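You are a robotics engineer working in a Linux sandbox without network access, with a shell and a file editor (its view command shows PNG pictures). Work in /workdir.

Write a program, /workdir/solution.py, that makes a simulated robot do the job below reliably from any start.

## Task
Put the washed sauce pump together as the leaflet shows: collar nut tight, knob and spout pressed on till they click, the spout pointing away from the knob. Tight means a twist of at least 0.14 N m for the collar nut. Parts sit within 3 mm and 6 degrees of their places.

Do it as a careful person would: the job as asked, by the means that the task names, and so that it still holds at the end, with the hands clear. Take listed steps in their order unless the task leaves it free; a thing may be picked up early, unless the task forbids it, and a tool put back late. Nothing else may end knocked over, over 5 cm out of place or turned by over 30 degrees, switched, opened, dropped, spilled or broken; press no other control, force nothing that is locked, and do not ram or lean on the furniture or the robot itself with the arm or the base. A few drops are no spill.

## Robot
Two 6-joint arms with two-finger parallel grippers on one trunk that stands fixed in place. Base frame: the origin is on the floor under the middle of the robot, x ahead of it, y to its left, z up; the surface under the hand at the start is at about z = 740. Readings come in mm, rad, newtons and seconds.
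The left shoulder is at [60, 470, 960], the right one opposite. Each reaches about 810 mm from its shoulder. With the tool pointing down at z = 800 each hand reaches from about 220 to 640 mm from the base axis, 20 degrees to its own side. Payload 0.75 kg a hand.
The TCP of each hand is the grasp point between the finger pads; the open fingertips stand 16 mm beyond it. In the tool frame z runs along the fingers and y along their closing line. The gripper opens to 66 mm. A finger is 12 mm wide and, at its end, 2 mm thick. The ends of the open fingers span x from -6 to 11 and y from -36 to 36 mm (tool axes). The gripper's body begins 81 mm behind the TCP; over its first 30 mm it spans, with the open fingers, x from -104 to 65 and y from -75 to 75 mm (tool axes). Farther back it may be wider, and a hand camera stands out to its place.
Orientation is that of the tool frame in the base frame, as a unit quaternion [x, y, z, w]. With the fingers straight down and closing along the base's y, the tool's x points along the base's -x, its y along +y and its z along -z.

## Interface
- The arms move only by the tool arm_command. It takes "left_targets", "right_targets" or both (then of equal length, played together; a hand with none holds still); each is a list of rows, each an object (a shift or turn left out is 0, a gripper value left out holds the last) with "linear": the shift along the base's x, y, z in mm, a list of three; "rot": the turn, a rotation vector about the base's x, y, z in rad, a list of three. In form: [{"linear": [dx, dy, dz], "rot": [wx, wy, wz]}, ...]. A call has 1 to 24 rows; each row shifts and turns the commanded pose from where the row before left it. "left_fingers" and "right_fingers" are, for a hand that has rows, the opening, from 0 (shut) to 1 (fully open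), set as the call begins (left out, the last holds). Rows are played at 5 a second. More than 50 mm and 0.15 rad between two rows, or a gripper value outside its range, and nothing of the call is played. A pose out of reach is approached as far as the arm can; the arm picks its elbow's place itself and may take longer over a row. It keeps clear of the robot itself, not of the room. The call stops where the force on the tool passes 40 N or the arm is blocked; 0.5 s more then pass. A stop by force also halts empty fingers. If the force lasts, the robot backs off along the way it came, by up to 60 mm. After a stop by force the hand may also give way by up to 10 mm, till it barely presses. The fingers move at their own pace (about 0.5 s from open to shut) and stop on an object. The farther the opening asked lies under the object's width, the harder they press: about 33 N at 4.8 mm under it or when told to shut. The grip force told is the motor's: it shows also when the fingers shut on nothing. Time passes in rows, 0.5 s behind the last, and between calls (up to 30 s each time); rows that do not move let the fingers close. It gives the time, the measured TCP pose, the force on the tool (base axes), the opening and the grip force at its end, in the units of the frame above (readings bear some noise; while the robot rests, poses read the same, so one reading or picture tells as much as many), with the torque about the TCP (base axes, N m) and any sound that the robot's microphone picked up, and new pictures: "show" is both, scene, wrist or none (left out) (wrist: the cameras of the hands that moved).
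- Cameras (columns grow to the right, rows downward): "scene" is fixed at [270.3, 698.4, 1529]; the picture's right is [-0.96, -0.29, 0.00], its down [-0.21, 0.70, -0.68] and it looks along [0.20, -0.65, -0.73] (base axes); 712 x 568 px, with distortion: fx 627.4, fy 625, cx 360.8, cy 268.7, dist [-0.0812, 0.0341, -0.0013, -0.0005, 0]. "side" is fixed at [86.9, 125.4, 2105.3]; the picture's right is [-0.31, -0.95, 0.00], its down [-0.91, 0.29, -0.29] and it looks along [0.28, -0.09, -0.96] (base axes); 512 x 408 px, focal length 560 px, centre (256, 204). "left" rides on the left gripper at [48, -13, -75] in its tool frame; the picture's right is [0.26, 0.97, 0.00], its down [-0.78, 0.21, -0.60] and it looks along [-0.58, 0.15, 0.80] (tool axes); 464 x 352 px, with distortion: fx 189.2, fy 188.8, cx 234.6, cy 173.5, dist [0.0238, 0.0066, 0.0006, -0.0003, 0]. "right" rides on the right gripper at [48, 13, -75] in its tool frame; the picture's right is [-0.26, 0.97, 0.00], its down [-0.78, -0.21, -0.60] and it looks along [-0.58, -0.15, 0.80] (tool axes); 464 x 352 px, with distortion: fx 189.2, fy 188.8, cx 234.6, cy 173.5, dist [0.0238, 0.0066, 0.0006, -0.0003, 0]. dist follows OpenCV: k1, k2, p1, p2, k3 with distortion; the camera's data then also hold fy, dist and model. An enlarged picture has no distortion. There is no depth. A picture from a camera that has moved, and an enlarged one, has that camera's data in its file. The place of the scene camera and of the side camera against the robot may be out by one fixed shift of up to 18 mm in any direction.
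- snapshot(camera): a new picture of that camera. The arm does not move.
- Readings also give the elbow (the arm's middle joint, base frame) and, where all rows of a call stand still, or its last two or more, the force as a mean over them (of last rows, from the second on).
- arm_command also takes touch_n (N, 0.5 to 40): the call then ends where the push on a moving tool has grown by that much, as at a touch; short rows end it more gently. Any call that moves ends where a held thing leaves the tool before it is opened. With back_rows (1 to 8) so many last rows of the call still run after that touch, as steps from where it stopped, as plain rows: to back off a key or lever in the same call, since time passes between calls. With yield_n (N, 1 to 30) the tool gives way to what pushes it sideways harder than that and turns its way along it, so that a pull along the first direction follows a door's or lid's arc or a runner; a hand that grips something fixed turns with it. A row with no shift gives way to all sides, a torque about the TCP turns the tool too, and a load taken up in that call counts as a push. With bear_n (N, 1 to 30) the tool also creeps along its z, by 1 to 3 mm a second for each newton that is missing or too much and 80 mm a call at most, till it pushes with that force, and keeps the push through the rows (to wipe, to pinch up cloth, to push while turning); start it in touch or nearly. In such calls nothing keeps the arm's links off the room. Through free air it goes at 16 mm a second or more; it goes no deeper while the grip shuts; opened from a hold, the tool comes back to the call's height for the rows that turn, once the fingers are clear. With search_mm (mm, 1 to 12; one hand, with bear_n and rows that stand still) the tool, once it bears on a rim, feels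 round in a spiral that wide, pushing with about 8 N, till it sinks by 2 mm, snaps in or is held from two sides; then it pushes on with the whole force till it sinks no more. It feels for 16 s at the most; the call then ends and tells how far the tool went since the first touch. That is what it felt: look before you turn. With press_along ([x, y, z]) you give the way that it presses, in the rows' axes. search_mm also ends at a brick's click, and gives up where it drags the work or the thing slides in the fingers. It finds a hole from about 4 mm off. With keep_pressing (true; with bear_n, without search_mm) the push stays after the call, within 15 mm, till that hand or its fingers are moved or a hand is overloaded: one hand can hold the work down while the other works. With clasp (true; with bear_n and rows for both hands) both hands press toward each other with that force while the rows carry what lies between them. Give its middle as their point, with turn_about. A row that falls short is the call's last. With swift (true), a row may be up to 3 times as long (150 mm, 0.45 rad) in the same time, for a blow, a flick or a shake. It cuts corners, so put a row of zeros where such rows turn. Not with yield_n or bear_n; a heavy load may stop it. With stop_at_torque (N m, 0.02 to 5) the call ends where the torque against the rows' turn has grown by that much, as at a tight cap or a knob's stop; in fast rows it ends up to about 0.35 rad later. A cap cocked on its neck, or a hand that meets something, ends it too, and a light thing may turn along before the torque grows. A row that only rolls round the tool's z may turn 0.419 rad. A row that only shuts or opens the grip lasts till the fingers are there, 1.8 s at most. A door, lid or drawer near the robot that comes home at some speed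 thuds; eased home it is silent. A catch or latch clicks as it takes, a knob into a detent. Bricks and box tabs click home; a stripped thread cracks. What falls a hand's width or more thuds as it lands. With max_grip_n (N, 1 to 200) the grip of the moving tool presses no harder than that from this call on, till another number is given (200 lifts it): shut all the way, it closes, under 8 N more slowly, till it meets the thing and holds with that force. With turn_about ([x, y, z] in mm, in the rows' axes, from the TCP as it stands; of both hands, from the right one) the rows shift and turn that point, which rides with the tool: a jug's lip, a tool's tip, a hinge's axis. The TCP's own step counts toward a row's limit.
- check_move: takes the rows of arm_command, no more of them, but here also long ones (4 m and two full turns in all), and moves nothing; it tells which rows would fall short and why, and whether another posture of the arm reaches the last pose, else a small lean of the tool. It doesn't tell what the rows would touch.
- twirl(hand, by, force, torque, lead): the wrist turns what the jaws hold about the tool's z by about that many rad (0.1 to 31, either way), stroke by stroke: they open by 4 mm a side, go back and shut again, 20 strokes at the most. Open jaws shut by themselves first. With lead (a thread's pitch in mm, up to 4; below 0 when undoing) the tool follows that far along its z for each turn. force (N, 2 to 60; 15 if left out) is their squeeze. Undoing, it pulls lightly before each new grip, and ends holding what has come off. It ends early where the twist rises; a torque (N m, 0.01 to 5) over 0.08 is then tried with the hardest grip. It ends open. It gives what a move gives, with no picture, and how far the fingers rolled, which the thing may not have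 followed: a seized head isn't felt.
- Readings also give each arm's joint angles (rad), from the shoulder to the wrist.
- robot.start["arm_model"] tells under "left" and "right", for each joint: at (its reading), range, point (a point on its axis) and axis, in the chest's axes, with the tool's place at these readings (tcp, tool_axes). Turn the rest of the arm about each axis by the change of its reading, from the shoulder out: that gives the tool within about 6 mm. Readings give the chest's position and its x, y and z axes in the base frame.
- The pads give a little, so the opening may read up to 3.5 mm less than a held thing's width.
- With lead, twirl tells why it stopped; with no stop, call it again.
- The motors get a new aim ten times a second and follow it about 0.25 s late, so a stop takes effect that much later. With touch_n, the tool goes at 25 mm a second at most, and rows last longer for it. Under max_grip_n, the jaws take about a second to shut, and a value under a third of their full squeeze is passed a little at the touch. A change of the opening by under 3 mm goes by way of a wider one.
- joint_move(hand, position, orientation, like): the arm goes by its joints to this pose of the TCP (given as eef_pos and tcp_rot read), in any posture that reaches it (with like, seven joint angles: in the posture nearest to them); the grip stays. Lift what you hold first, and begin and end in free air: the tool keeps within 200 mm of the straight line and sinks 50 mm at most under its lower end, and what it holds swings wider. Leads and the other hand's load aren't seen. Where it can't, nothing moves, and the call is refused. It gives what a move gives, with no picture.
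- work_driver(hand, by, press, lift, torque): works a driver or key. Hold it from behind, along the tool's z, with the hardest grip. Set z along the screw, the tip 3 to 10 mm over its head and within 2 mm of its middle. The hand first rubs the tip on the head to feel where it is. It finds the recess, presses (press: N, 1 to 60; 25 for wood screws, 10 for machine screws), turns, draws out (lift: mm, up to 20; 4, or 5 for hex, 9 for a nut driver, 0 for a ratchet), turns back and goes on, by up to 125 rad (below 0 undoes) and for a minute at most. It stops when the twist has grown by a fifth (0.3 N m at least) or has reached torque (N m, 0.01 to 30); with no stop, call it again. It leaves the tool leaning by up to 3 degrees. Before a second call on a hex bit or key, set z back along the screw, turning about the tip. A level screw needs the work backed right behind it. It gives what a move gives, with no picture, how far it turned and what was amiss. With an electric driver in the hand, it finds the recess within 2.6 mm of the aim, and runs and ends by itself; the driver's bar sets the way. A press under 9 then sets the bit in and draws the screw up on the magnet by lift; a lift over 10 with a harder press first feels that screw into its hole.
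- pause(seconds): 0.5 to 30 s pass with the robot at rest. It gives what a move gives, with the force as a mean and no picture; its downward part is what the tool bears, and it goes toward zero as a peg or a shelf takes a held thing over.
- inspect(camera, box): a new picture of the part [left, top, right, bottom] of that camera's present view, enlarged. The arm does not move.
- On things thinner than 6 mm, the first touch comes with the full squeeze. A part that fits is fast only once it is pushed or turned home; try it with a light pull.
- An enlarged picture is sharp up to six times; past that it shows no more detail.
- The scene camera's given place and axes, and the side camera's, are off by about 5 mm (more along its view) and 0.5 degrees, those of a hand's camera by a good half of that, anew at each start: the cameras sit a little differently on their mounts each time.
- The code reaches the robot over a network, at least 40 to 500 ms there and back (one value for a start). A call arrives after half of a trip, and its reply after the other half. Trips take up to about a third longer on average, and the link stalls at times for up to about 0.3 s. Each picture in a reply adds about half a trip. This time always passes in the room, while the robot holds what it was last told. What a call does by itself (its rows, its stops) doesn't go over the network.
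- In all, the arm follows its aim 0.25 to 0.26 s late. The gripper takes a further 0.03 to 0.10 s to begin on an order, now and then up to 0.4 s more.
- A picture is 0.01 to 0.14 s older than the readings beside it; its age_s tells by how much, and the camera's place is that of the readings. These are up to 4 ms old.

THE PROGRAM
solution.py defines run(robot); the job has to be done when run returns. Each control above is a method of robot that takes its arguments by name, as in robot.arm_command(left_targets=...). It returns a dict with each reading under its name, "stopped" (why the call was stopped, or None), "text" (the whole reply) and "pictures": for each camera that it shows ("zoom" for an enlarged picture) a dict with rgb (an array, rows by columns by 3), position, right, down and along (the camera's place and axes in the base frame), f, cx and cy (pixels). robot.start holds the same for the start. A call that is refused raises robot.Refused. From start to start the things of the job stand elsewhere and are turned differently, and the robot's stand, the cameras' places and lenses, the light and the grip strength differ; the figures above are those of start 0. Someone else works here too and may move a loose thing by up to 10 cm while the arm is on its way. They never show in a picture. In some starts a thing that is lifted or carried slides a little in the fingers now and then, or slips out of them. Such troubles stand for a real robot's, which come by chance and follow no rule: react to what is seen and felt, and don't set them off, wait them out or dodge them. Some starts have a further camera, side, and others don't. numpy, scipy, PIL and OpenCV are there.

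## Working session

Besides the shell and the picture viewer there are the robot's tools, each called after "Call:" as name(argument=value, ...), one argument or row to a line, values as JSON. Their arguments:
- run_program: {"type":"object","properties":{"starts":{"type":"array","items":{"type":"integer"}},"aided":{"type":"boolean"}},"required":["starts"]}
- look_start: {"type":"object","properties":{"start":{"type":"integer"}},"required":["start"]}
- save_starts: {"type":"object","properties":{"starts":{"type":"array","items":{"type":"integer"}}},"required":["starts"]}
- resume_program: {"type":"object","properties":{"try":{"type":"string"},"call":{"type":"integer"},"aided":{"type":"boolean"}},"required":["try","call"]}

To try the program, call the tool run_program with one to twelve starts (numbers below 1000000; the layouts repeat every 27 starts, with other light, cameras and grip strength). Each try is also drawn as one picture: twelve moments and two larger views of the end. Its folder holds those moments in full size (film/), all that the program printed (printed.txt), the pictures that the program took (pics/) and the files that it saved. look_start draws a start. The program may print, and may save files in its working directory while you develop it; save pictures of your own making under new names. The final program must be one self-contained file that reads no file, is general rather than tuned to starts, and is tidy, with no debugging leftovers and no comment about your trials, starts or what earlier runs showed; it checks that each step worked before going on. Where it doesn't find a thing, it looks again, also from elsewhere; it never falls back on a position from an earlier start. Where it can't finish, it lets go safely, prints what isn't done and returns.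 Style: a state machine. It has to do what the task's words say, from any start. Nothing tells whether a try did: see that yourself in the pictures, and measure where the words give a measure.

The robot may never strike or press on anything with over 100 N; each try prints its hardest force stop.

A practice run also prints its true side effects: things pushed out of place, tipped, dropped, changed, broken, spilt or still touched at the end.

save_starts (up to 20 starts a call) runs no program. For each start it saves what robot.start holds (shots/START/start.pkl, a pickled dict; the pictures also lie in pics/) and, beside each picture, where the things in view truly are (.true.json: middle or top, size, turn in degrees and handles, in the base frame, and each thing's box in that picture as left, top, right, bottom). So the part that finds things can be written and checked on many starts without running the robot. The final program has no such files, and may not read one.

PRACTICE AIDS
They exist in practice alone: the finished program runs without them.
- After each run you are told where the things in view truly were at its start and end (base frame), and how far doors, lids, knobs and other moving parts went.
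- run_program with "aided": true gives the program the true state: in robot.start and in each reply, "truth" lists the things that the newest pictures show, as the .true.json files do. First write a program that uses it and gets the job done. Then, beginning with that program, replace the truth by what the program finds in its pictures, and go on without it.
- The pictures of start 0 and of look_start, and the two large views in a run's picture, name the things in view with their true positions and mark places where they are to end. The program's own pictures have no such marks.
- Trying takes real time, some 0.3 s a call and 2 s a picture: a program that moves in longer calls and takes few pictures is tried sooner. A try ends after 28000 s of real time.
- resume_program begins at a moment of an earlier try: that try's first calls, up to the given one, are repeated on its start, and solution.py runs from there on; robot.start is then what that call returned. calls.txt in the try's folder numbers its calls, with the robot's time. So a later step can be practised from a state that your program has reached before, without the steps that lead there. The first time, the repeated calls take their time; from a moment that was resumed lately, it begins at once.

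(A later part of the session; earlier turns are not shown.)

```bash
cd /workdir; cp -r src v/src_028; wc -l src/*; W=150 dev/tb 028 'CAMERAS|TUG|RELAY|tumbled|ASKEW'
```

```text
   121 src/a_math.py
   240 src/b_solids.py
    75 src/c_shapes.py
   447 src/d_vision.py
   220 src/e_arm.py
    98 src/f_parts.py
   265 src/g_scene.py
   287 src/h_plan.py
   283 src/i_hand.py
   345 src/j_job.py
  2381 total
== 028_start47 726 FINISH  right t=1320 real=2268 cpu=391 mem=386
 0 CAMERAS scene right left side
 46 RELAY [546. -255. 752.]
106 RELAY [607. 255. 752.]
124 RELAY [607. 255. 752.]
648 RELAY [531. -165. 752.]
664 RELAY [567. -30. 872.]
726 ASKEW 0.13
== 028_start48 675 FINISH  right t=1395 real=2305 cpu=383 mem=359
 0 CAMERAS scene right left side
 42 RELAY [387. -129. 752.]
131 TROUBLE the left arm was stopped in row 9 (left hand): the held thing left the tool; the commanded pose is now the measured one
   131 true [556 159 768] t0 y-28 mine [576. -25. 939.]
616 RELAY [526. -143. 869.]
675 ASKEW 0.02
== 028_start49 565 FINISH  right t=1095 real=1901 cpu=325 mem=365
 0 CAMERAS scene right left side
 77 RELAY [606. 193. 752.]
565 ASKEW 0.12
== 028_start51 370 TAKE lid right t=1120 real=4087 cpu=1682 mem=476
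 0 CAMERAS scene right left side
 90 TROUBLE the pump body is nowhere to be seen
    90 true [398 -150 808] t0 y-82 mine None
110 tumbled pump body 0.00 0.00 0 0
126 tumbled pump body 0.42 0.42 [391. -150. 807.] 0.23
143 tumbled pump body 0.47 0.47 [391. -150. 809.] 0.73
143 TUG pump body right t=471
156 TUG [0.4 -90. 0.] [1. 0.4 -3.7]
174 tumbled pump body 0.45 0.45 [391. -150. 808.] 0.45
190 tumbled pump body 0.44 0.44 [391. -150. 808.] 0.60
207 tumbled pump body 0.45 0.45 [391. -150. 808.] 0.92
281 TROUBLE the pump is not where it was
   281 true [523 -234 881] t0 y-84 mine [517. -236. 854.]
305 TROUBLE the pump is not where it was
   305 true [523 -234 881] t0 y-84 mine [517. -236. 854.]
326 TROUBLE the pump is not where it was
   326 true [523 -234 881] t0 y-84 mine [519. -232. 857.]
349 TROUBLE the pump is not where it was
   349 true [523 -234 881] t0 y-84 mine [522. -232. 857.]
372 TROUBLE the pump is not where it was
   372 true [523 -234 881] t0 y-85 mine [521. -232. 858.]
== 028_start52 624 FINISH  right t=1386 real=2207 cpu=360 mem=279
 0 CAMERAS scene right left
 73 RELAY [546. 185. 752.]
497 TROUBLE the knob is no longer in front of the hand
   497 true [365 257 763] t0 y157 mine [455. 209. 761.]
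565 RELAY [524. -40. 870.]
624 ASKEW 0.16
== 028_start53 599 CARRY lid left t=1720 real=5814 cpu=2833 mem=402
 0 CAMERAS scene right left
 97 TROUBLE neither hand can get at the lid
    97 true [674 286 767] t9 y157 mine None
108 tumbled lid 0.51 0.51 [686. 280. 767.] 9.31
125 tumbled lid 0.52 0.52 [686. 280. 767.] 9.67
125 TROUBLE neither hand can get at the lid
   125 true [674 286 767] t9 y157 mine None
132 tumbled lid 0.00 0.00 0 0
149 tumbled lid 0.00 0.00 0 0
169 tumbled lid 0.00 0.00 0 0
188 tumbled lid 0.00 0.00 0 0
207 tumbled lid 0.00 0.00 0 0
207 TROUBLE the lid is nowhere to be seen
   207 true [674 286 767] t9 y157 mine None
215 tumbled lid 0.00 0.00 0 0
232 tumbled lid 0.00 0.00 0 0
252 tumbled lid 0.00 0.00 0 0
271 tumbled lid 0.00 0.00 0 0
290 tumbled lid 0.52 0.52 [586. 43. 766.] 0.64
290 TUG lid right t=785
303 TUG [-0.5 -75. -0.] [8.4 7.1 -3.1]
310 tumbled lid 0.00 0.00 0 0
327 tumbled lid 0.00 0.00 0 0
347 tumbled lid 0.00 0.00 0 0
366 tumbled lid 0.00 0.51 [616. -31. 802.] 89.05
366 TUG lid right t=1008
383 TUG [-2.8 44.9 -0.] [7. -6. -2.1]
390 tumbled lid 0.00 0.00 0 0
407 tumbled lid 0.00 0.00 0 0
427 tumbled lid 0.00 0.00 0 0
446 tumbled lid 0.00 0.00 0 0
465 tumbled lid 0.00 0.00 0 0
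465 TROUBLE the lid is nowhere to be seen
   465 true [674 286 767] t9 y157 mine None
473 tumbled lid 0.00 0.00 0 0
490 tumbled lid 0.00 0.00 0 0
510 tumbled lid 0.00 0.00 0 0
529 tumbled lid 0.00 0.00 0 0
548 tumbled lid 0.42 0.42 [686. 280. 767.] 9.23
563 RELAY [625. 209. 752.]
581 RELAY [625. 209. 752.]
600 TROUBLE the left arm was stopped in row 9 (left hand): the held thing left the tool; the commanded pose is now the measured one
   600 true [563 213 768] t0 y4 mine [630. 118. 917.]
== 028_start64 673 FINISH  right t=1477 real=2704 cpu=469 mem=383
 0 CAMERAS scene right left side
 49 TUG pump body right t=136
 61 TUG [-0. -30. -0.] [8. 9.9 -2.6]
 87 RELAY [387. 143. 752.]
149 RELAY [568. 217. 752.]
600 RELAY [446. -203. 752.]
615 RELAY [525. -10. 871.]
673 ASKEW 0.48
== 028_start95 667 FINISH  right t=1468 real=2368 cpu=393 mem=278
 0 CAMERAS scene right left
 24 TUG pump body right t=52
 36 TUG [0.2 -75. -0.] [7.3 8.2 -2.2]
 71 RELAY [386. 71. 752.]
132 RELAY [386. 56. 752.]
611 RELAY [521. -62. 872.]
667 ASKEW 0.45
```

```bash
cd /workdir; cat src/g_scene.py
```

```text
# ---------------------------------------------------------------- finding things

FLAT = (50, 50, 0.3), (0.3, 0.3, 30)


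def board_in(view):
    """The board's pose as one fixed view has it, or None."""
    r, g, b = cv2.blur(view.rgb, (5, 5)).transpose(2, 0, 1).astype(np.float32) + 3
    green = np.float32((g > 1.2 * r) & (g > 1.13 * b))
    board, best = Thing(BOARD), 0.35
    cells = grid(np.arange(-400, 400, 4), np.arange(-700, 700, 4), [0]).reshape(200, 350, 3)
    for T in shift((500, 0, BOARD_TOP)) @ about(2, np.arange(-30, 31, 2) * DEG):
        seen = cv2.remap(green, view.project(apply(T, cells))[0].astype(np.float32), None, cv2.INTER_LINEAR)
        share = cv2.blur(cv2.blur(seen, (155, 71), borderType=cv2.BORDER_CONSTANT), (5, 5))
        if share.max() > best:
            best, board.T = share.max(), T @ shift(cells.reshape(-1, 3)[share.argmax()])
    if board.T is None:
        return None
    poses = hunt([view], [board], board, scatter(1500, (12, 12, 18), (0, 0, 2)), 3)
    return board.T if best_fit([view], [board], board, poses, spread(15, (0.7, 0.7, 3))) > 0.3 else None


class Scene:
    """What stands on the table, and how to find it. Its frame is the board's mean place in the fixed views."""

    def __init__(self, views):
        told = {view.eye: T for view in views if (T := board_in(view)) is not None}
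        if not told:
            raise Trouble("the draining board is not in sight")
        middle = np.mean(list(told.values()), 0)
        self.board = Thing(BOARD, shift(np.r_[middle[:2, 3], BOARD_TOP]) @ about(2, heading(middle[:, 0])))
        for eye, T in told.items():
            eye.T = self.board.T @ inv(T) @ eye.T
        self.leaflet, self.parts = Part("leaflet", LEAFLET, [0 * X]), make_parts()
        self.jar, self.lid, self.body, self.nut, self.knob, self.spout, self.plunger, self.spring = self.parts[:8]
        self.rings, self.balls = self.parts[8:10], self.parts[10:]

    @property
    def things(self):
        return [thing for thing in (self.board, self.leaflet, *self.parts) if thing.local is not None]

    @property
    def pump(self):
        return [thing for thing in self.things if thing.rides(self.jar)]

    def rattle(self):
        """How freely each part in the pump can move on what it rides on, from the bottom up."""
        parts = sorted(self.pump[1:], key=lambda part: sum(part.rides(other) for other in self.parts))
        return {part: spread((1, 1, 0.1 if part.seated else 1), (2, 2, 1) if part is self.plunger else (0.1, 0.1, 1))
                for part in parts}

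    def spots(self):
        """Points all over the table, the board and the jar where a part may lie."""
        spots = apply(self.board.T, grid(np.arange(-225, 280, 3), np.arange(-450, 451, 3), [TABLE - BOARD_TOP]))
        for thing, height in (self.board, 0), (self.jar, JAR_RIM + 3 if self.lid.seated else JAR_FLOOR):
            if thing.local is not None:
                spots[(abs(apply(inv(thing.T), spots)) < thing.shape.high)[:, :2].all(1), 2] = thing.T[2, 3] + height
        return spots

    def gaps(self, points, but=None):
        """How far points are from the table, the robot's trunk and the things."""
        gap = np.minimum(points[..., 2] - TABLE, np.maximum(*(points - TRUNK.high).T[::2]).T)
        for thing in self.things:
            if thing is not but:
                near = norm(points - thing.middle) < thing.shape.radius + 70
                near &= points[..., 2] < apply(thing.T, thing.shape.touch)[:, 2].max() + 70
                gap[near] = np.minimum(gap[near], thing.distance(points[near]))
        return gap

    def unknown(self, points):
        """How deep (0 to 1) points are in the low space beside the board, where other things may lie."""
        return ramp(abs(apply(inv(self.board.T), points)[..., 1]), 340, 420) * ramp(points[..., 2], 880, 800)

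    def drop(self, part, way, most):
        """Slides a part along a way till it rests on something, if that is within so many mm."""
        points = apply(part.T, part.shape.touch)
        under = [t for t in self.things if t is not part and t.middle[2] < part.middle[2] + 12
                 and t.distance(part.middle) < part.shape.radius + most and t in (self.board, self.lid)]
        above, below = -most, most
        while below - above > 0.4:
            t = (above + below) / 2
            moved = points + t * way
            free = min([moved[:, 2].min() - TABLE] + [thing.distance(moved).min() for thing in under]) > -0.3
            above, below = (t, below) if free else (above, t)
        if -most < above and below < most:
            part.T = shift(above * way) @ part.T

    def credit(self, views, part):
        """The evidence for a part, less if it would hang in the air or take up the room of another thing."""
        points = apply(part.T, part.shape.touch)
        gap = self.gaps(points, part).min() * (not part.parent)
        near = [thing for thing in self.things[1:] if thing is not part and thing.distance(part.middle) < part.shape.radius]
        clash = gap < -7 or any(thing.distance(points).min() < -3 for thing in near)
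        clash |= any(norm(thing.middle - part.middle) < 9 for thing in near if thing.shape.radius < 35 or not thing.seated)
        return evidence(views, part)[0] - 0.18 * ramp(abs(gap), 2, 8) - 0.5 * clash

    def fit_loose(self, views, part, T, mm=4):
        """Fits a part that lies near this pose, level or leaning on something, and gives the evidence for it."""
        part.T, results = T, []
        views = [view for view in views if view.frames(apply(T, part.shape.touch)).mean() > 0.15]
        if not views:
            return 0
        scale = max(view.scale(part.middle) for view in views)
        main = max(views, key=lambda view: view.sees(apply(T, part.shape.touch[::10])).sum())
        sight = unit(part.middle - main.eye.T[:3, 3])
        for lean in 7, 0.5:
            if lean < 1:
                up = min((part.T[:3, :3] @ stand[2, :3] for stand in part.stands), key=lambda up: angle(up, Z))
                part.T = turn(swing(up, Z), part.middle) @ part.T
            self.drop(part, sight, 22)
            steps = steps_at(part.T, shift(part.middle), scatter(400, (mm, mm, 0), (lean, lean, 6)))
            part.T, mm = hunt(views, [part], part, steps, max(3, round(scale)), 1)[0], 2
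            for depth, reaches in (3, (6, 4)), (0.7, (3, 3)):
                self.drop(part, sight, 8 * (depth < 1))
                known = spread_at(part.T, shift(part.middle), (3, 3, depth), (lean, lean, 8))
                fit(views, [part], {part: known}, [round(r * max(1, scale / 2)) for r in reaches], 200)
            results.append((self.credit(views, part) - 0.005 * lean, part.T))
        score, part.T = max(results, key=lambda r: r[0])
        return score

    def guesses(self, view, part, spots):
        """Likely poses of a part on these spots, level or leaning off an edge of the board."""
        coarse, which = np.unique((spots[:, :2] // 12) @ (1, 1000), return_index=True, return_inverse=True)[1:]
        in_sight = view.sees(spots[coarse] + 25 * Z) | view.sees(spots[coarse] + 0.8 * part.shape.high * Z)
        spots = spots[in_sight[which] & view.frames(spots)]
        ways = [(part.rests, spots)]
        for out in (X, -X, Y, -Y) * (part.shape is not BALL):
            at = apply(inv(self.board.T), spots)
            beyond = at @ out - abs(out) @ BOARD.high
            band = spots[(abs(beyond - 8) < 0.6 * part.shape.radius) & (abs(at) < BOARD.high + 30).all(1)]
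            lean = turn(self.board.T[:3, :3] @ np.cross(Z, out) * min(17, 800 / part.shape.radius) * DEG)
            ways.append((lean @ part.rests, np.c_[band[:, :2], np.full(len(band), TABLE + 8)]))
        return distinct([f for rests, at in ways if len(at) for f in likely_poses(view, part.shape, rests, at)], 7)

    def fit_closely(self, view, part):
        """Fits a part in a close view, which also tells apart the ways round that look alike from afar."""

        def weigh(bonus):
            score = self.credit([view], part)
            results.append((explained([view], part) + 20 * score + bonus, score, part.T))

        results, scale, is_round = [], view.scale(part.middle), len(part.twins) > 1
        starts = [part.T, *(part.T @ flip for flip in part.alike)] + [shift(part.middle - part.shape.middle)] * is_round
        for start in starts:
            part.T, middle = start, shift(apply(start, part.shape.middle))
            ranges = [(6, (18, 18, 0))] if is_round else [(5, (5, 5, 12)), ((20, 20, 1), (0, 0, 55))]
            steps = steps_at(start, middle, np.vstack([scatter(6000, *limits) for limits in ranges]))
            for part.T in [start] + hunt([view], [part], part, steps, max(3, round(1.3 * scale)), 2):
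                track([view], [part], part, shift(part.middle), 1.2, 3.5, 800)
                weigh(2 * (start is starts[0]))
        for start in starts[0], max(results, key=lambda r: r[0])[2]:
            self.fit_loose([view], part, start, 5)
            weigh(4)
        _, score, part.T = max(results, key=lambda r: r[0])
        return score

    def screen(self, views):
        for view in views:
            view.screens = [t for t in view.screens if not isinstance(t, Part) and t is not self.board] + self.things

    def find(self, views, part, near=None, least=0.42):
        """Looks for a part where it was, then anywhere or near a point. Gives the evidence; with none, it has no pose."""

        def weigh(T, bonus=0.0):
            score = self.fit_loose(views, part, T) - 0.3 * ramp(evidence(views, part)[1], 0.8, 0.1) * (not bonus)
            doubt = 0.2 * sum(norm(part.middle - point) < 20 for point in part.not_at)
            upset = 0.06 * (1 - part.T[2, 2]) * (part.shape.radius < 35)
            results.append((score + bonus - doubt - upset, score - doubt, part.T))
            return max(result[0] for result in results)

        results = [(least, 0, None)]
        self.screen(views)
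        if part.local is None or part.parent or weigh(part.T, 0.15) < 0.8:
            part.parent = part.local = None
            spots = self.spots()
            spots = spots if near is None else spots[norm((spots - near)[:, :2]) < 130]
            self.screen(views)
            for rank, poses in enumerate(itertools.zip_longest(*[self.guesses(view, part, spots) for view in views])):
                if max(weigh(T) for T in poses if T is not None) > 0.85 - 0.06 * rank:
                    break
        _, score, part.local = max(results, key=lambda result: result[0])
        self.screen(views)
        return score

    def find_tumbled(self, views, part, score):
        """Looks for a part lying any way up on or against the jar. Gives the evidence, if that is better than it was."""
        tilts = [about(axis, tilt * DEG) for axis in (0, 1) for tilt in range(-105, 106, 15)]
        tilts = tilts if len(part.twins) == 1 else about(0, np.arange(0, 181, 15) * DEG)
        rests, results = np.vstack([part.yawed(part.standing(R), 30) for R in tilts]), [(score, part.local)]
        around = apply(self.jar.T, grid(np.arange(-160, 161, 4), np.arange(-136, 137, 4), [0]))
        clearest = sorted(views, key=lambda view: -view.sees(around[::40] + 70 * Z).sum())[:4]
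        for height, view in itertools.product((0, 90, 45), clearest):
            spots = around[view.frames(around + height * Z)] + height * Z
            for part.T in distinct(likely_poses(view, part.shape, rests, spots), 4) if len(spots) else ():
                for doubt in ((2, 2, 13), 7, 4000), (1.5, 2.5, 800):
                    track(views, [part], part, pose(view.eye.T[:3, :3], part.middle), *doubt)
                if (score := self.credit(views, part)) > 0.5:
                    results.append((score, part.T))
            score, part.local = max(results, key=lambda result: result[0])
            if score > 0.65:
                break
        self.screen(views)
        return score

    def find_pump(self, views):
        """Looks for the jar, with all that is in it, round where it was. Gives whether it was found."""
        jar, was = self.jar, self.jar.T
        poses = [was] + hunt(views, self.pump, jar, scatter(16000, (125, 125, 0), (0, 0, 45)), 7, 8)
        if best_fit(views, self.pump, jar, poses, spread((20, 20, 2), (1, 1, 15)), (14, 9, 6, 4, 3)) < 0.45:
            jar.T = was
        return jar.T is not was

    def review(self, views, lost=None):
        """Makes sure where the parts are that aren't fitted yet. Gives the evidence for each, and from how many views."""
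        self.screen(views)
        if self.jar.local is None:
            self.find(views, self.jar)
        else:
            self.find_pump(views)
        scores = {part: 0 for part in self.parts[1:] if not part.seated}
        for part in 2 * list(scores):
            was = part.parent, part.local
            if part.parent and not self.find(views, part, self.jar.middle, 0.6):
                (part.parent, part.local), scores[part] = was, 1
            elif scores[part] < 0.6 and (part.local is None or evidence(views, part)[1] > 0.5):
                scores[part] = self.find(views, part)
        if lost and lost.shape is not BALL and scores[lost] < 0.6 and self.jar.local is not None:
            scores[lost] = self.find_tumbled(views, lost, scores[lost])
        return {part: (score, evidence(views, part)[1] if score else 0) for part, score in scores.items()}

    def sits(self, views, part, seat, least=0.4):
        """Whether a part is down on its seat. If not, it has the pose where it was seen, or none."""
        part.local, results = seat, []
        home = part.T
        for handicap, height, mm, degrees, tries in ((0, 0, (1, 1, 0.5), (0.5, 0.5, 2), 300), (0.08, 0, (1, 1, 2.5), 3, 800),
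                                                     (0.13, 15, (4, 4, 9), 6, 5000)):
            part.T = shift(height * Z) @ home
            results.append((track(views, [part], part, shift(part.middle), mm, degrees, tries) - handicap, part.local))
            if results[-1][0] > 0.75:
                break
        share, part.local = max(results, key=lambda r: r[0])
        if share < least:
            part.parent = part.local = None
            return False
        rise = apply(part.local - seat, part.shape.touch)[:, 2]
        if not -5.5 < rise.mean() < 3 or rise.max() > 5 or rise.min() < -7:
            return False
        part.local = shift(np.r_[part.local[:2, 3], seat[2, 3]]) @ about(2, heading(part.local[:, 0]))
        return True

    def lies_inside(self, view, part, mouth):
        """Whether a view down a tube shows a ball or the spring in it."""
        if part.shape is BALL:
            inside = view.colour_at("red", mouth + grid(*[np.arange(-8, 8.1, 0.5)] * 2, [0])).mean() > 0.05
        else:
            inside = support([view], [part], 1.2) > 0.46
        if not inside:
            part.parent = part.local = None
        return inside

    def find_leaflet(self, views):
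        self.leaflet.T = self.board.T @ shift((270, 0, TABLE - BOARD_TOP))
        poses = hunt(views, [self.leaflet], self.leaflet, scatter(12000, (85, 190, 0), (0, 0, 26)), 10, 8)
        if best_fit(views, [self.leaflet], self.leaflet, poses, spread(*FLAT), (20, 12, 7, 4)) < 0.4:
            self.leaflet.local = None
```

```bash
cd /workdir; cat src/j_job.py
```

```text
# ---------------------------------------------------------------- the job, as a state machine

Step = collections.namedtuple("Step", "part place seat")
MOST_TROUBLES, MOST_STATES, MOST_TUGS = 9, 120, 5
# Where on the board the hands look, from how high, and what evidence from how many views spares them that.
OUTLOOKS = (-20, 150, 320, 0.6, 1.2), (130, 60, 240, 0.5, 0), (-130, 270, 260, 0.45, 0), (110, 280, 260, 0, 0)


def leaflet_steps(s):
    """The leaflet's steps: each part, where it is let go, and where it then sits on that place's base."""
    barrel, outlet, tip = np.array([BARREL_X, 0, MOUTH]), np.array([OUTLET_X, 0, MOUTH]), 94 * Z

    def step(part, base, at, heights, seat, first=(), play=6.5):
        stages = [*first, *[(base, at, height) for height in heights]]
        return Step(part, Place(base, stages, play=play, pressed=part in (s.knob, s.spout)), shift(at + seat * Z))

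    return [step(s.body, s.jar, JAR_FLOOR * Z, (22, -1), 0, [(s.jar, JAR_RIM * Z, 8)]),
            step(s.lid, s.body, (JAR_RIM - JAR_FLOOR - LID_SKIRT) * Z, (31, -2), 0, play=14),
            step(s.balls[0], s.body, barrel, (13, 11), -88),
            step(s.balls[1], s.body, outlet, (13, 11), -34),
            step(s.spring, s.body, barrel, (6, -18), -86, play=9),
            step(s.plunger, s.body, barrel, (6, -33), -41, play=15),
            step(s.nut, s.body, barrel, (6, -14), -12, [(s.plunger, tip, 4), (s.plunger, tip, -17)]),
            *[step(ring, s.plunger, tip, (6, -24), seat, play=12) for ring, seat in zip(s.rings, (-47, -35))],
            step(s.knob, s.plunger, tip, (6, -12), -12, play=9),
            step(s.spout, s.body, outlet, (6, -18), -18, play=9)]


class Job:
    """Each state does its work and gives the next state. Whatever goes wrong leads to recover."""

    def __init__(self, robot):
        pictures = robot.start["pictures"]
        self.cameras = [Camera(robot, name, Thing(None, told_pose(pictures[name])))
                        for name in ("scene", "side") if name in pictures]
        self.arms = [Worker(robot, name, self.cameras[0].eye.T[:3, 3]) for name in ("left", "right")]
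        self.arms[0].mate, self.arms[1].mate = self.arms[::-1]
        self.scene = self.views = self.steps = self.route = self.pick = self.arm = self.place = self.twin = self.stroke = None
        self.troubles, self.states, self.fumbles, self.tugs, self.turned, self.twists = [], 0, 0, [], 0, []
        self.state, self.lowered, self.askew = self.survey, False, 0

    @property
    def part(self):
        return self.steps[0].part

    @property
    def spent(self):
        return len(self.troubles) >= MOST_TROUBLES or self.states >= MOST_STATES

    def advance(self):
        self.states += 1
        try:
            self.state = self.state()
        except Exception as trouble:
            self.troubles.append(trouble)
            self.state = self.recover if len(self.troubles) < MOST_TROUBLES + 3 else self.finish

    def use(self, arm):
        """Parks all arms but this one."""
        for other in self.arms:
            if other is not arm:
                other.park()
        self.arm = arm

    def survey(self):
        """Looks the table over with the fixed cameras."""
        self.use(None)
        table = grid((250, 760), (-480, 480), (TABLE, TABLE + 60))
        self.views = [camera.mosaic(table, 0.8, []) for camera in self.cameras]
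        if not self.scene:
            self.scene = self.arms[0].scene = self.arms[1].scene = Scene(self.views)
            self.scene.find_leaflet(self.views)
            self.steps = leaflet_steps(self.scene)
        return self.search

    def search(self):
        """Finds the parts. As long as one is missing or in doubt, the hands look from further places."""
        scene, views, self.views = self.scene, self.views, None
        lost = self.part if self.troubles else None
        found = scene.review(views, lost)
        for x, y, height, enough, often in OUTLOOKS:
            wanted = [found[lost]] if lost else found.values()
            if scene.jar.local is not None and all(score > enough and shown > often for score, shown in wanted):
                break
            for arm in self.arms:
                self.use(arm)
                views.append(arm.overview(apply(scene.board.T, np.array([x, -arm.side * y, 0])), height))
            found = scene.review(views, lost)
        if self.part.local is None and self.place is self.steps[0].place:
            self.place = None
            return self.check
        for part in scene.jar, self.part:
            if part.local is None:
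                raise Trouble(f"the {part.name} is nowhere to be seen")
        return self.make_room

    def make_room(self):
        """Sees whether the jar stands in the way of a part."""
        scene = self.scene
        if not scene.body.rides(scene.jar) and scene.jar.T[1, 0] > 0:
            scene.jar.T = scene.jar.T @ about(2, np.pi)
        if len(self.tugs) < MOST_TUGS and (tug := best_tug(scene, self.arms, self.steps)):
            self.tugs.append(tug)
            return self.tug
        return self.plan

    def tug(self):
        """Slides the jar along the board."""
        handle, pick, way = self.tugs[-1]
        arm, jar = pick.arm, self.scene.jar
        self.use(arm)
        arm.go_to_pump(backed(handle.T @ pick.grasp, FAR), pick.width + 16)
        arm.take_hold(handle, pick)
        jar.T = shift(way) @ jar.T
        arm.drag(way)
        arm.grip(pick.width + 16)
        arm.back_off()
        return self.survey

    def plan(self):
        """Chooses the hand and the grasp for the next part."""
        scene = self.scene
        if self.spent:
            return self.finish
        if self.part.local is None:
            return self.survey
        if self.stroke:
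            return self.screw
        self.route = Route(scene, self.arms, self.part, self.steps[0].place, self.perches())
        self.pick = self.route.first()
        if self.pick.cost > HOPELESS:
            self.part.lose()
            raise Trouble(f"neither hand can get at the {self.part.name}")
        return self.approach

    def perches(self):
        """Places on the outlet where a part can wait to be taken anew."""
        body, outlet, top = self.scene.body, np.array([OUTLET_X, 0, MOUTH]), self.part.shape.high[2]
        if self.part.shape is SPOUT:
            stages = [(body, outlet, 6), (body, outlet, -12)]
            return [Place(body, stages, yaw, sinks=5) for yaw in about(2, np.r_[-120:121:30, -15, 15] * DEG)]
        if self.part.shape in (KNOB, NUT):
            return [Place(body, [(body, outlet, top + 7), (body, outlet, top)], about(0, np.pi))]
        return []

    def approach(self):
        """Takes the hand near the part and has a close look at it."""
        scene, part, pick = self.scene, self.part, self.pick
        self.use(pick.arm)
        H, was = part.T @ pick.twin @ pick.grasp, part.middle
        if part.parent:
            self.arm.go_to_pump(backed(H, FAR), pick.width + 16)
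            return self.take
        view = self.arm.travel(backed(H, FAR), pick.width + 16)
        if scene.fit_closely(self.arm.look_at(part, border=18), part) < 0.46:
            part.lose()
            if not scene.find([view], part, was, 0.55):
                raise Trouble(f"the {part.name} is not where it was")
            return self.plan
        self.pick = pick = self.route.first(self.arm)
        change = step_to(self.arm.hand.T, backed(part.T @ pick.twin @ pick.grasp, FAR))
        if pick.cost > HOPELESS or self.spent:
            return self.plan
        return self.take if pick.arm is self.arm and norm(change[:3]) < 30 and norm(change[3:]) < 0.4 else self.approach

    def take(self):
        self.place, self.lowered, self.fumbles = None, False, 0
        self.arm.grab(self.part, self.pick)
        self.part.not_at.clear()
        return self.carry

    def carry(self):
        """Takes the part over the place where it is to go next."""
        arm, scene = self.arm, self.scene
        self.place, self.twin = self.route.next_place(arm, aside=self.fumbles > 1 or self.spent)
        above = shift(20 * Z) @ self.place.pose(0) @ self.twin @ inv(self.part.local)
        if norm((above - arm.hand.T)[:2, 3]) > 40:
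            self.use(arm)
        arm.see_held(arm.travel(above), 0.6)
        if self.place.base is not scene.board:
            arm.mate.watch(self.place.point(0))
            arm.gauge(*self.place.stages[0][:2], 4)
        miss = step_to(self.part.T, self.place.pose(0) @ self.twin)
        return self.carry if (norm(miss[:2]) > 20 or norm(miss[3:]) > 0.2) and not self.spent else self.put

    def put(self):
        """Lines the part up, lowers it, presses it home where it has to click, and lets go."""
        arm, place, on_board = self.arm, self.place, self.place.base is self.scene.board
        place.cost += 10 * on_board
        for stage in range(len(place.stages) - 1):
            if on_board:
                arm.settle(place.pose(stage) @ self.twin @ inv(self.part.local), 8 * Z, 3, 2)
            else:
                arm.line_up(place, stage, self.twin)
        arm.lower(place, self.twin)
        self.lowered = place is self.steps[0].place
        if place.pressed:
            arm.press()
        arm.let_go(None if on_board else place.base)
        self.part.T = shift(-place.sinks * Z) @ place.pose(-1)
        arm.back_off()
        return self.check if self.lowered else self.plan

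    def both_views(self, part):
        """Close views of a part of the pump from both hands."""
        for arm in self.arms:
            if norm(arm.hand.T[:3, 3] - part.middle) > 190:
                arm.watch(part.middle)
        return [arm.view_of_pump(part, border=30) for arm in self.arms]

    def look_into(self, mouth):
        """A close view down a tube, from the hand that gets above its mouth most easily."""
        if norm((self.arm.eye.T[:3, 3] - mouth)[:2]) > 15:
            choices = {arm: vantage(self.scene, arm, mouth + 130 * Z, mouth) for arm in self.arms}
            self.use(min(choices, key=lambda arm: choices[arm][0] + 3 * (arm is not self.arm)))
            self.arm.go_to_pump(choices[self.arm][1], 40)
        view = self.arm.look_at(points=[mouth], border=45)
        self.arm.see_pump(view, 0.6)
        return view

    def check(self):
        """Sees whether the part sits in its place."""
        part, place, seat = self.steps[0]
        part.parent, part.local = place.base, seat
        if part.shape in (BALL, SPRING):
            sits = self.scene.lies_inside(self.look_into(place.point(0)), part, place.point(0))
        else:
            sits = self.scene.sits(views := self.both_views(part), part, seat, 0.4 if self.lowered else 0.62)
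        if place.pressed and (sits := any(arm.clicked for arm in self.arms)):
            part.parent, part.local = place.base, seat
        if not sits:
            raise Trouble(f"the {part.name} doesn't sit in its place")
        if part.shape is SPOUT:
            track(views, [part], part, part.T, 0.5, (0.5, 0.5, 10), 1500)
            self.askew = abs(heading(part.local[:, 0])) / DEG
        return self.screw if part.shape is NUT else self.next_step

    def screw(self):
        """Takes the hand that can best turn the nut to it."""
        scene, nut = self.scene, self.part
        arm, *self.stroke = best_stroke(scene, self.arms, nut, scene.body.T @ shift((BARREL_X, 0, NUT_HOME)))
        self.use(arm)
        arm.go_to_pump(backed(self.nut_axis() @ self.stroke[0], FAR), 62)
        arm.glide(backed(self.nut_axis() @ self.stroke[0], NEAR))
        return self.turn_nut

    def nut_axis(self):
        return pose(self.scene.body.T[:3, :3], self.scene.nut.T[:3, 3])

    def turn_nut(self):
        """One stroke: grips the nut, turns it as far as the hand goes or till it is tight, and opens."""
        arm, nut, (grasp, stroke) = self.arm, self.part, self.stroke
        if not arm.see_pump(arm.look_at(nut, border=30), 0.8):
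            raise Trouble("the pump is not where it was")
        axis, turned, tight = self.nut_axis(), 0, False
        arm.settle(axis @ grasp, -8 * (axis @ grasp)[:3, 2], 1.5, 3)
        arm.grip(0, 20)
        if abs(arm.width - 44) > 4:
            raise Trouble(f"the fingers shut to {arm.width:.0f} mm on the collar nut")
        arm.exerts[2] = -3
        while turned < stroke - 1e-3 and not tight:
            left = min(2.7 * 2 * np.pi - self.turned, (nut.local[2, 3] - NUT_HOME - 1.5) / THREAD * 2 * np.pi)
            step = min(np.clip(left, 8 * DEG, 60 * DEG), stroke - turned)
            arm.swing(axis, grasp, -turned, -turned - step, free=False)
            turned, self.turned = turned + step, self.turned + step
            nut.local = shift(-step / (2 * np.pi) * THREAD * Z) @ nut.local
            self.twists.append(arm.torque[2])
            tight = left < 60 * DEG and self.is_tight(axis)
        arm.exerts[2] = 0
        arm.glide(arm.hand.T, free=False)
        arm.grip(62)
        if not tight and self.turned < 6 * 2 * np.pi:
            arm.swing(axis, grasp, -turned, 0)
            return self.turn_nut
        arm.back_off()
        return self.check_nut

    def last_twists(self):
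        """The last two twists on the nut, less the arm's own friction."""
        return np.array(self.twists[-2:]) - np.quantile(self.twists, 0.4)

    def is_tight(self, axis):
        """Whether the twist has risen well past what is asked, or far enough to take the jar along."""
        rise = self.last_twists()
        if rise[-1] > 0.1:
            self.arm.see_pump(self.arm.orient(), 2)
        dragged = -step_to(axis, self.nut_axis())[5] / DEG
        return rise.min() > 0.24 or (rise[-1] > 0.17 and dragged > 4) or dragged > 10

    def check_nut(self):
        arm, nut = self.arm, self.part
        arm.see_pump(arm.orient(), 2)
        views = self.both_views(nut)
        if self.turned >= 6 * 2 * np.pi or not self.scene.sits(views, nut, shift((BARREL_X, 0, NUT_HOME))):
            self.stroke, self.turned, self.twists = None, 0, []
            raise Trouble("the collar nut doesn't go home")
        return self.next_step

    def next_step(self):
        self.steps.pop(0).part.seated = True
        self.troubles, self.states, self.stroke = [], 0, None
        for arm in self.arms:
            arm.clicked = False
        return self.make_room if self.steps else self.finish

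    def recover(self):
        """Gets the hand clear, with the part if it still has it, and goes on from what is then seen."""
        arm = self.arm
        if arm and not arm.parked:
            self.fumbles, arm.exerts = self.fumbles + 1, np.zeros(6)
            if arm.holds and self.fumbles < 4:
                below = (self.place.pose(0) @ self.twin - self.part.T)[2, 3] if self.place else -15
                arm.glide(shift(np.clip(below + 15, 0, 110) * Z) @ arm.hand.T, free=False)
                return self.carry
            part, goal = arm.held, self.steps[0].place
            if part or arm.reply[arm.name + "_grasp_force"] > 3:
                arm.let_go()
            if part:
                over_goal = self.place is goal and norm((part.T - goal.pose(-1))[:2, 3]) < 15
                part.local, self.place = None, goal if over_goal else None
            arm.back_off()
            if part and self.place:
                return self.check
        return self.finish if self.spent else self.survey

    def finish(self):
        """Takes the hands clear and tells how far the job got."""
        for arm in self.arms:
                if arm.held:
                    arm.let_go()
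                arm.park()
        if self.askew > 6:
            print(f"Not done: the spout has latched, but points {self.askew:.0f} degrees to one side.")
        elif self.steps == []:
            print(f"The pump is put together: the collar nut took {self.last_twists().min():.2f} N m, knob and spout clicked.")
        else:
            left = ", ".join(step.part.name for step in self.steps) if self.steps else "all parts"
            print(f"Not fitted: {left}.", *(f"Last trouble: {trouble}." for trouble in self.troubles[-1:]))


def run(robot):
    job = Job(robot)
    while job.state:
        job.advance()
```

```bash
cd /workdir; cat src/f_parts.py; cat dev/lg; ls -d tries/028* 2>/dev/null; ls
```

```text
# ---------------------------------------------------------------- the parts and how they can be held

ALL_ROUND = round_z(24)
EITHER_END = np.vstack([ALL_ROUND, ALL_ROUND @ about(0, np.pi)])
PITCHES = about(1, np.arange(48) * 7.5 * DEG)
EVERY_WAY = (ALL_ROUND[:, None] @ PITCHES).reshape(-1, 4, 4)
SPARE, NEAR, FAR = 9, 22, 60


def barrier(value, easy, limit):
    """A cost that is nothing while the value is easy, 4 at its limit and steep beyond."""
    x = np.square(np.maximum((easy - value) / (easy - limit), 0))
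    return x + 3 * x * x * x


def hand_balls(opening):
    """Middles and radii of balls that fill the hand, the more amply the farther they are from the fingertips."""
    balls = np.vstack([(FINGER_BALLS + (0, opening / 2, 0, 0)) * (1, side, 1, 1) for side in (1, -1)] + [PALM_BALLS])
    return balls[:, :3], balls[:, 3] + 0.05 * (16 - balls[:, 2])


def backed(H, mm):
    """Hand poses drawn back along the fingers, and after a while upward too."""
    beyond = max(mm - NEAR, 0)
    return shift(0.6 * beyond * Z) @ H @ shift((0.5 * beyond - mm) * Z)


def hold(at, width, depth, ways=PITCHES, cost=0.0):
    """Grasps, turned in all these ways, that have a point of a part so deep past the TCP."""
    return [(grasp, width, cost) for grasp in shift(at) @ ways @ shift((-3, 0, -depth))]


class Part(Thing):
    """A loose thing.

    rests: the ways in which it lies on something flat (rotation vectors, degrees); the first few are steady.
    twins: the turns round its middle that leave it as it was. alike: those that leave it looking much the same.
    """

    def __init__(self, name, shape, rests, holds=(), twins=None, alike=(), steady=1, squeeze=200, weight=0,
                 slack=1.0, stir=2.0):
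        super().__init__(shape, margin=1.5 if shape.envelope else 0.5)
        self.name, self.squeeze, self.weight, self.steady, self.slack = name, squeeze, weight, steady, slack
        self.stir, self.seated, self.not_at = stir, False, []
        self.twins = round_z(1) if twins is None else shift(shape.middle) @ twins @ shift(-shape.middle)
        self.alike = [turn(way * DEG, shape.middle) for way in alike]
        self.stands = [self.standing(turn(rest * DEG)) for rest in rests]
        self.rests = np.vstack([self.yawed(T, 36 if shape.radius > 30 else 12) for T in self.stands])
        if holds:
            grasps, widths, costs = map(np.array, zip(*holds))
            for width in set(widths):
                middles, radii = hand_balls(width + SPARE)
                for mm in 0, 15:
                    some = (widths == width) & (costs < 8)
                    gaps = shape.distance(apply(backed(grasps[some], mm), middles)) - radii
                    costs[some] += barrier(gaps.min(1), 3.5, 0.5)
            self.grasps, self.widths, self.costs = grasps[costs < 8], widths[costs < 8], costs[costs < 8]

    def lose(self):
        """Forgets where the part is, and doubts that place from now on."""
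        self.not_at.append(self.middle)
        self.parent = self.local = None

    def standing(self, R):
        """The pose of the part, turned so, with its middle above the origin and its lowest point level with it."""
        return shift(np.r_[-apply(R, self.shape.middle)[:2], -apply(R, self.shape.touch)[:, 2].min()]) @ R

    def yawed(self, stand, n):
        return round_z(1 if len(self.twins) > 1 and abs(stand[2, 2]) > 0.99 else n) @ stand


def make_parts():
    up, lying, over = 0 * X, 90 * X, 180 * X
    across, along = (np.vstack(round_z(4)[k::2, None] @ PITCHES) for k in (1, 0))
    coarse = EVERY_WAY[::2]
    tabs = hold((-74, 0, 23), 4, 8, across) + hold((74, 0, 23), 4, 8, across)
    walls = [grasp for at, ways in ((-72.2 * X, across), (72.2 * X, across), (-47.2 * Y, along))
             for grasp in hold(at + (JAR_RIM - 8) * Z, 5.5, 6, ways)]
    tubes = [grasp for x, width in ((BARREL_X, 32), (OUTLET_X, 23)) for z, ways in ((102, EVERY_WAY), (65, coarse), (35, coarse))
             for grasp in hold((x, 0, z), width, 8, ways)]
    pipes = hold(28 * Z, 24, 10, EVERY_WAY) + hold(8 * Z, 16, 10, coarse, 1) + hold(44 * Z, 12, 11, coarse, 2)
    pipes += hold((30, 0, 60), 12, 11.5, about(1, np.pi / 2) @ coarse, 1)
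    rod = hold(72 * Z, 10, 6) + hold(68 * Z, 10, 12, cost=0.5) + hold(30 * Z, 10, 11) + hold(7 * Z, 25, 9)
    rims = hold(8 * Z, 22, 12) + hold(11 * Z, 22, 12, cost=1.5)
    rims += [grasp for roll in about(0, np.array([-16, 16]) * DEG) for grasp in hold(8 * Z, 23, 13, roll @ PITCHES, 4)]
    return [Part("jar", JAR, [up], walls),
            Part("lid", LID, [up], tabs, alike=[180 * Z], weight=1.5, stir=0),
            Part("pump body", BODY, [up, 91 * X, -91 * X], tubes, alike=[180 * Z], steady=3, weight=2.5),
            Part("collar nut", NUT, [up, lying, over], hold(16 * Z, 45, 6) + hold(21 * Z, 45, 10, cost=1), ALL_ROUND, [over]),
            Part("knob", KNOB, [up, lying, over], hold(11.5 * Z, 36, 9) + hold(11.5 * Z, 36, 13, cost=1), ALL_ROUND, [over],
                 stir=1),
            Part("spout", SPOUT, [103 * X, -103 * X, 31 * Y], pipes, steady=2),
            Part("plunger", PLUNGER, [up, 96 * X], rod, ALL_ROUND, steady=2),
            Part("spring", SPRING, [up, lying], hold(33 * Z, 24, 8), EITHER_END, np.outer(range(60, 360, 60), Z),
                 squeeze=20),
            *[Part("ring", RING, [up, lying], rims, EITHER_END, squeeze=24, stir=0.5) for _ in range(2)],
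            *[Part("ball", BALL, [up], hold(0 * Z, 14, 10, round_z(1)) + hold(0 * Z, 14, 13, round_z(1), 1.5), EVERY_WAY,
                   squeeze=14, slack=2.0) for _ in range(2)]]
#!/bin/bash
# lg RUN from to [grep -v pattern]
d=$(ls -d /workdir/runs/*$1 | tail -1)
awk -v a=${2:-0} -v b=${3:-99999} '{if($1~/^[0-9]+$/)n=$1} n>=a&&n<=b' $d/log.txt | sed 's/  */ /g;s/\.0,/,/g;s/\[ /[/g;s/ \]/]/g;s/ real=.*//' | grep -Ev "${4:-ZZZZ}" | cut -c1-${W:-200}
dev
logs
pics
runs
shots
solution.py
src
start0
v
```

```bash
cd /workdir; W=170 dev/lg 028_start51 0 112 '^ *[0-9]+ (arm_command|inspect|snapshot)' | head -120
```

```text
 0 CAMERAS scene right left side
 0 DROPS {}
 0 SURVEY t=0
 18 SEARCH pump body t=6
 18 find jar 0.49 [518. -150. 798.]
 18 find lid 0.53 [509. 19. 766.]
 18 find pump body 0 0
 18 find collar nut 0.54 [307. 149. 749.]
 18 find knob 0.55 [302. 150. 760.]
 18 find spout 0.79 [327. -209. 759.]
 18 find plunger 0.49 [625. -130. 787.]
 18 find spring 0.57 [437. 111. 769.]
 18 find ring 0.84 [391. -455. 758.]
 18 find ring 0 0
 18 find ball 0.90 [383. -296. 765.]
 18 find ball 0.89 [383. -243. 765.]
 18 find pump body 0 0
 18 find collar nut 0 0
 18 find spring 0.65 [437. 115. 773.]
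 18 find ring 0 0
 18 review 2 52/1.8 0/0.0 0/0.0 49/1.8 78/2.0 44/1.9 65/2.0 84/1.9 0/0.0 89/1.9 89/2.0
 20 fingers 0.67 [-0.5 0.8 0.5][-0.1 0. 0.4]
 20 orient 0.65 [-6.8 -5.5 -1.7][1.3 0.3 1.1] at [415. 143. 1069.] pitch -63
 22 orient 0.77 [0.9 8. -1.7][-1.3 0.2 0.2] at [454. 82. 991.] pitch -60
 31 fingers 0.60 [2.3 -1. -3.6][-0.3 0.1 -0.3]
 31 orient 0.87 [-4.9 2.6 3.1][1.1 0.7 -4.4] at [321. -387. 1043.] pitch -15
 33 orient 0.91 [-3.9 -1.7 -4.5][0.2 -0.8 0.] at [403. -366. 985.] pitch -14
 37 find pump body 0 0
 37 find collar nut 0 0
 37 find ring 0.48 [602. -67. 759.]
 37 find pump body 0 0
 37 find collar nut 0 0
 37 review 4 64/2.7 0/0.0 0/0.0 48/2.5 77/2.9 52/2.5 50/3.0 86/3.0 49/2.1 90/2.9 74/2.4
 42 orient 0.79 [-3.8 -4.1 2.4][-0.6 0.1 -1.8] at [572. -74. 915.] pitch -60
 52 orient 0.90 [4.5 -3.3 0.5][-0.1 -0.2 -0.8] at [584. -260. 907.] pitch -53
 54 find pump body 0 0
 54 find collar nut 0 0
 54 find knob 0.53 [316. -70. 755.]
 54 find pump body 0 0
 54 find collar nut 0.46 [305. 147. 750.]
 54 review 6 68/3.3 0/0.0 45/2.1 50/3.4 70/3.3 55/3.4 47/3.0 85/3.8 60/3.3 79/3.8 74/2.4
 59 orient 0.74 [-0.5 0.4 -0.2][-0.1 -0.4 -0.1] at [329. 174. 926.] pitch -15
 67 orient 0.90 [-1.8 0.5 4.5][-0.1 0.4 -0.] at [291. -451. 928.] pitch -16
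 71 find pump body 0 0
 71 find spring 0.68 [434. 108. 774.]
 71 find pump body 0 0
 71 review 8 71/4.2 0/0.0 60/3.0 50/3.3 71/3.3 55/3.5 67/4.0 84/4.7 60/3.2 89/3.8 74/2.4
 76 orient 0.87 [1.3 0.7 -2.5][-0.4 -0.1 0.] at [563. 190. 926.] pitch -52
 86 orient 0.93 [0.4 0.9 0.4][0.1 -0.5 0.2] at [516. -443. 920.] pitch -30
 90 find pump body 0 0
 90 find pump body 0 0
 90 review 10 74/4.5 0/0.0 60/2.8 52/3.4 72/3.3 56/3.5 65/4.5 86/5.7 67/3.8 90/3.8 74/2.4
 90 TROUBLE the pump body is nowhere to be seen
 90 true [398 -150 808] t0 y-82 mine None
 90 RECOVER pump body right t=284
 91 SURVEY pump body right t=320
110 SEARCH pump body t=329
110 find pump body 0 0
110 find collar nut 0.49 [305. 153. 754.]
110 find knob 0.42 [316. -73. 762.]
110 find pump body 0 0
110 tumbled pump body 0.00 0.00 0 0
110 review 2 55/1.8 0/0.0 53/1.6 44/1.9 79/2.0 47/1.9 58/2.0 87/1.9 39/1.7 89/2.0 87/2.0
```

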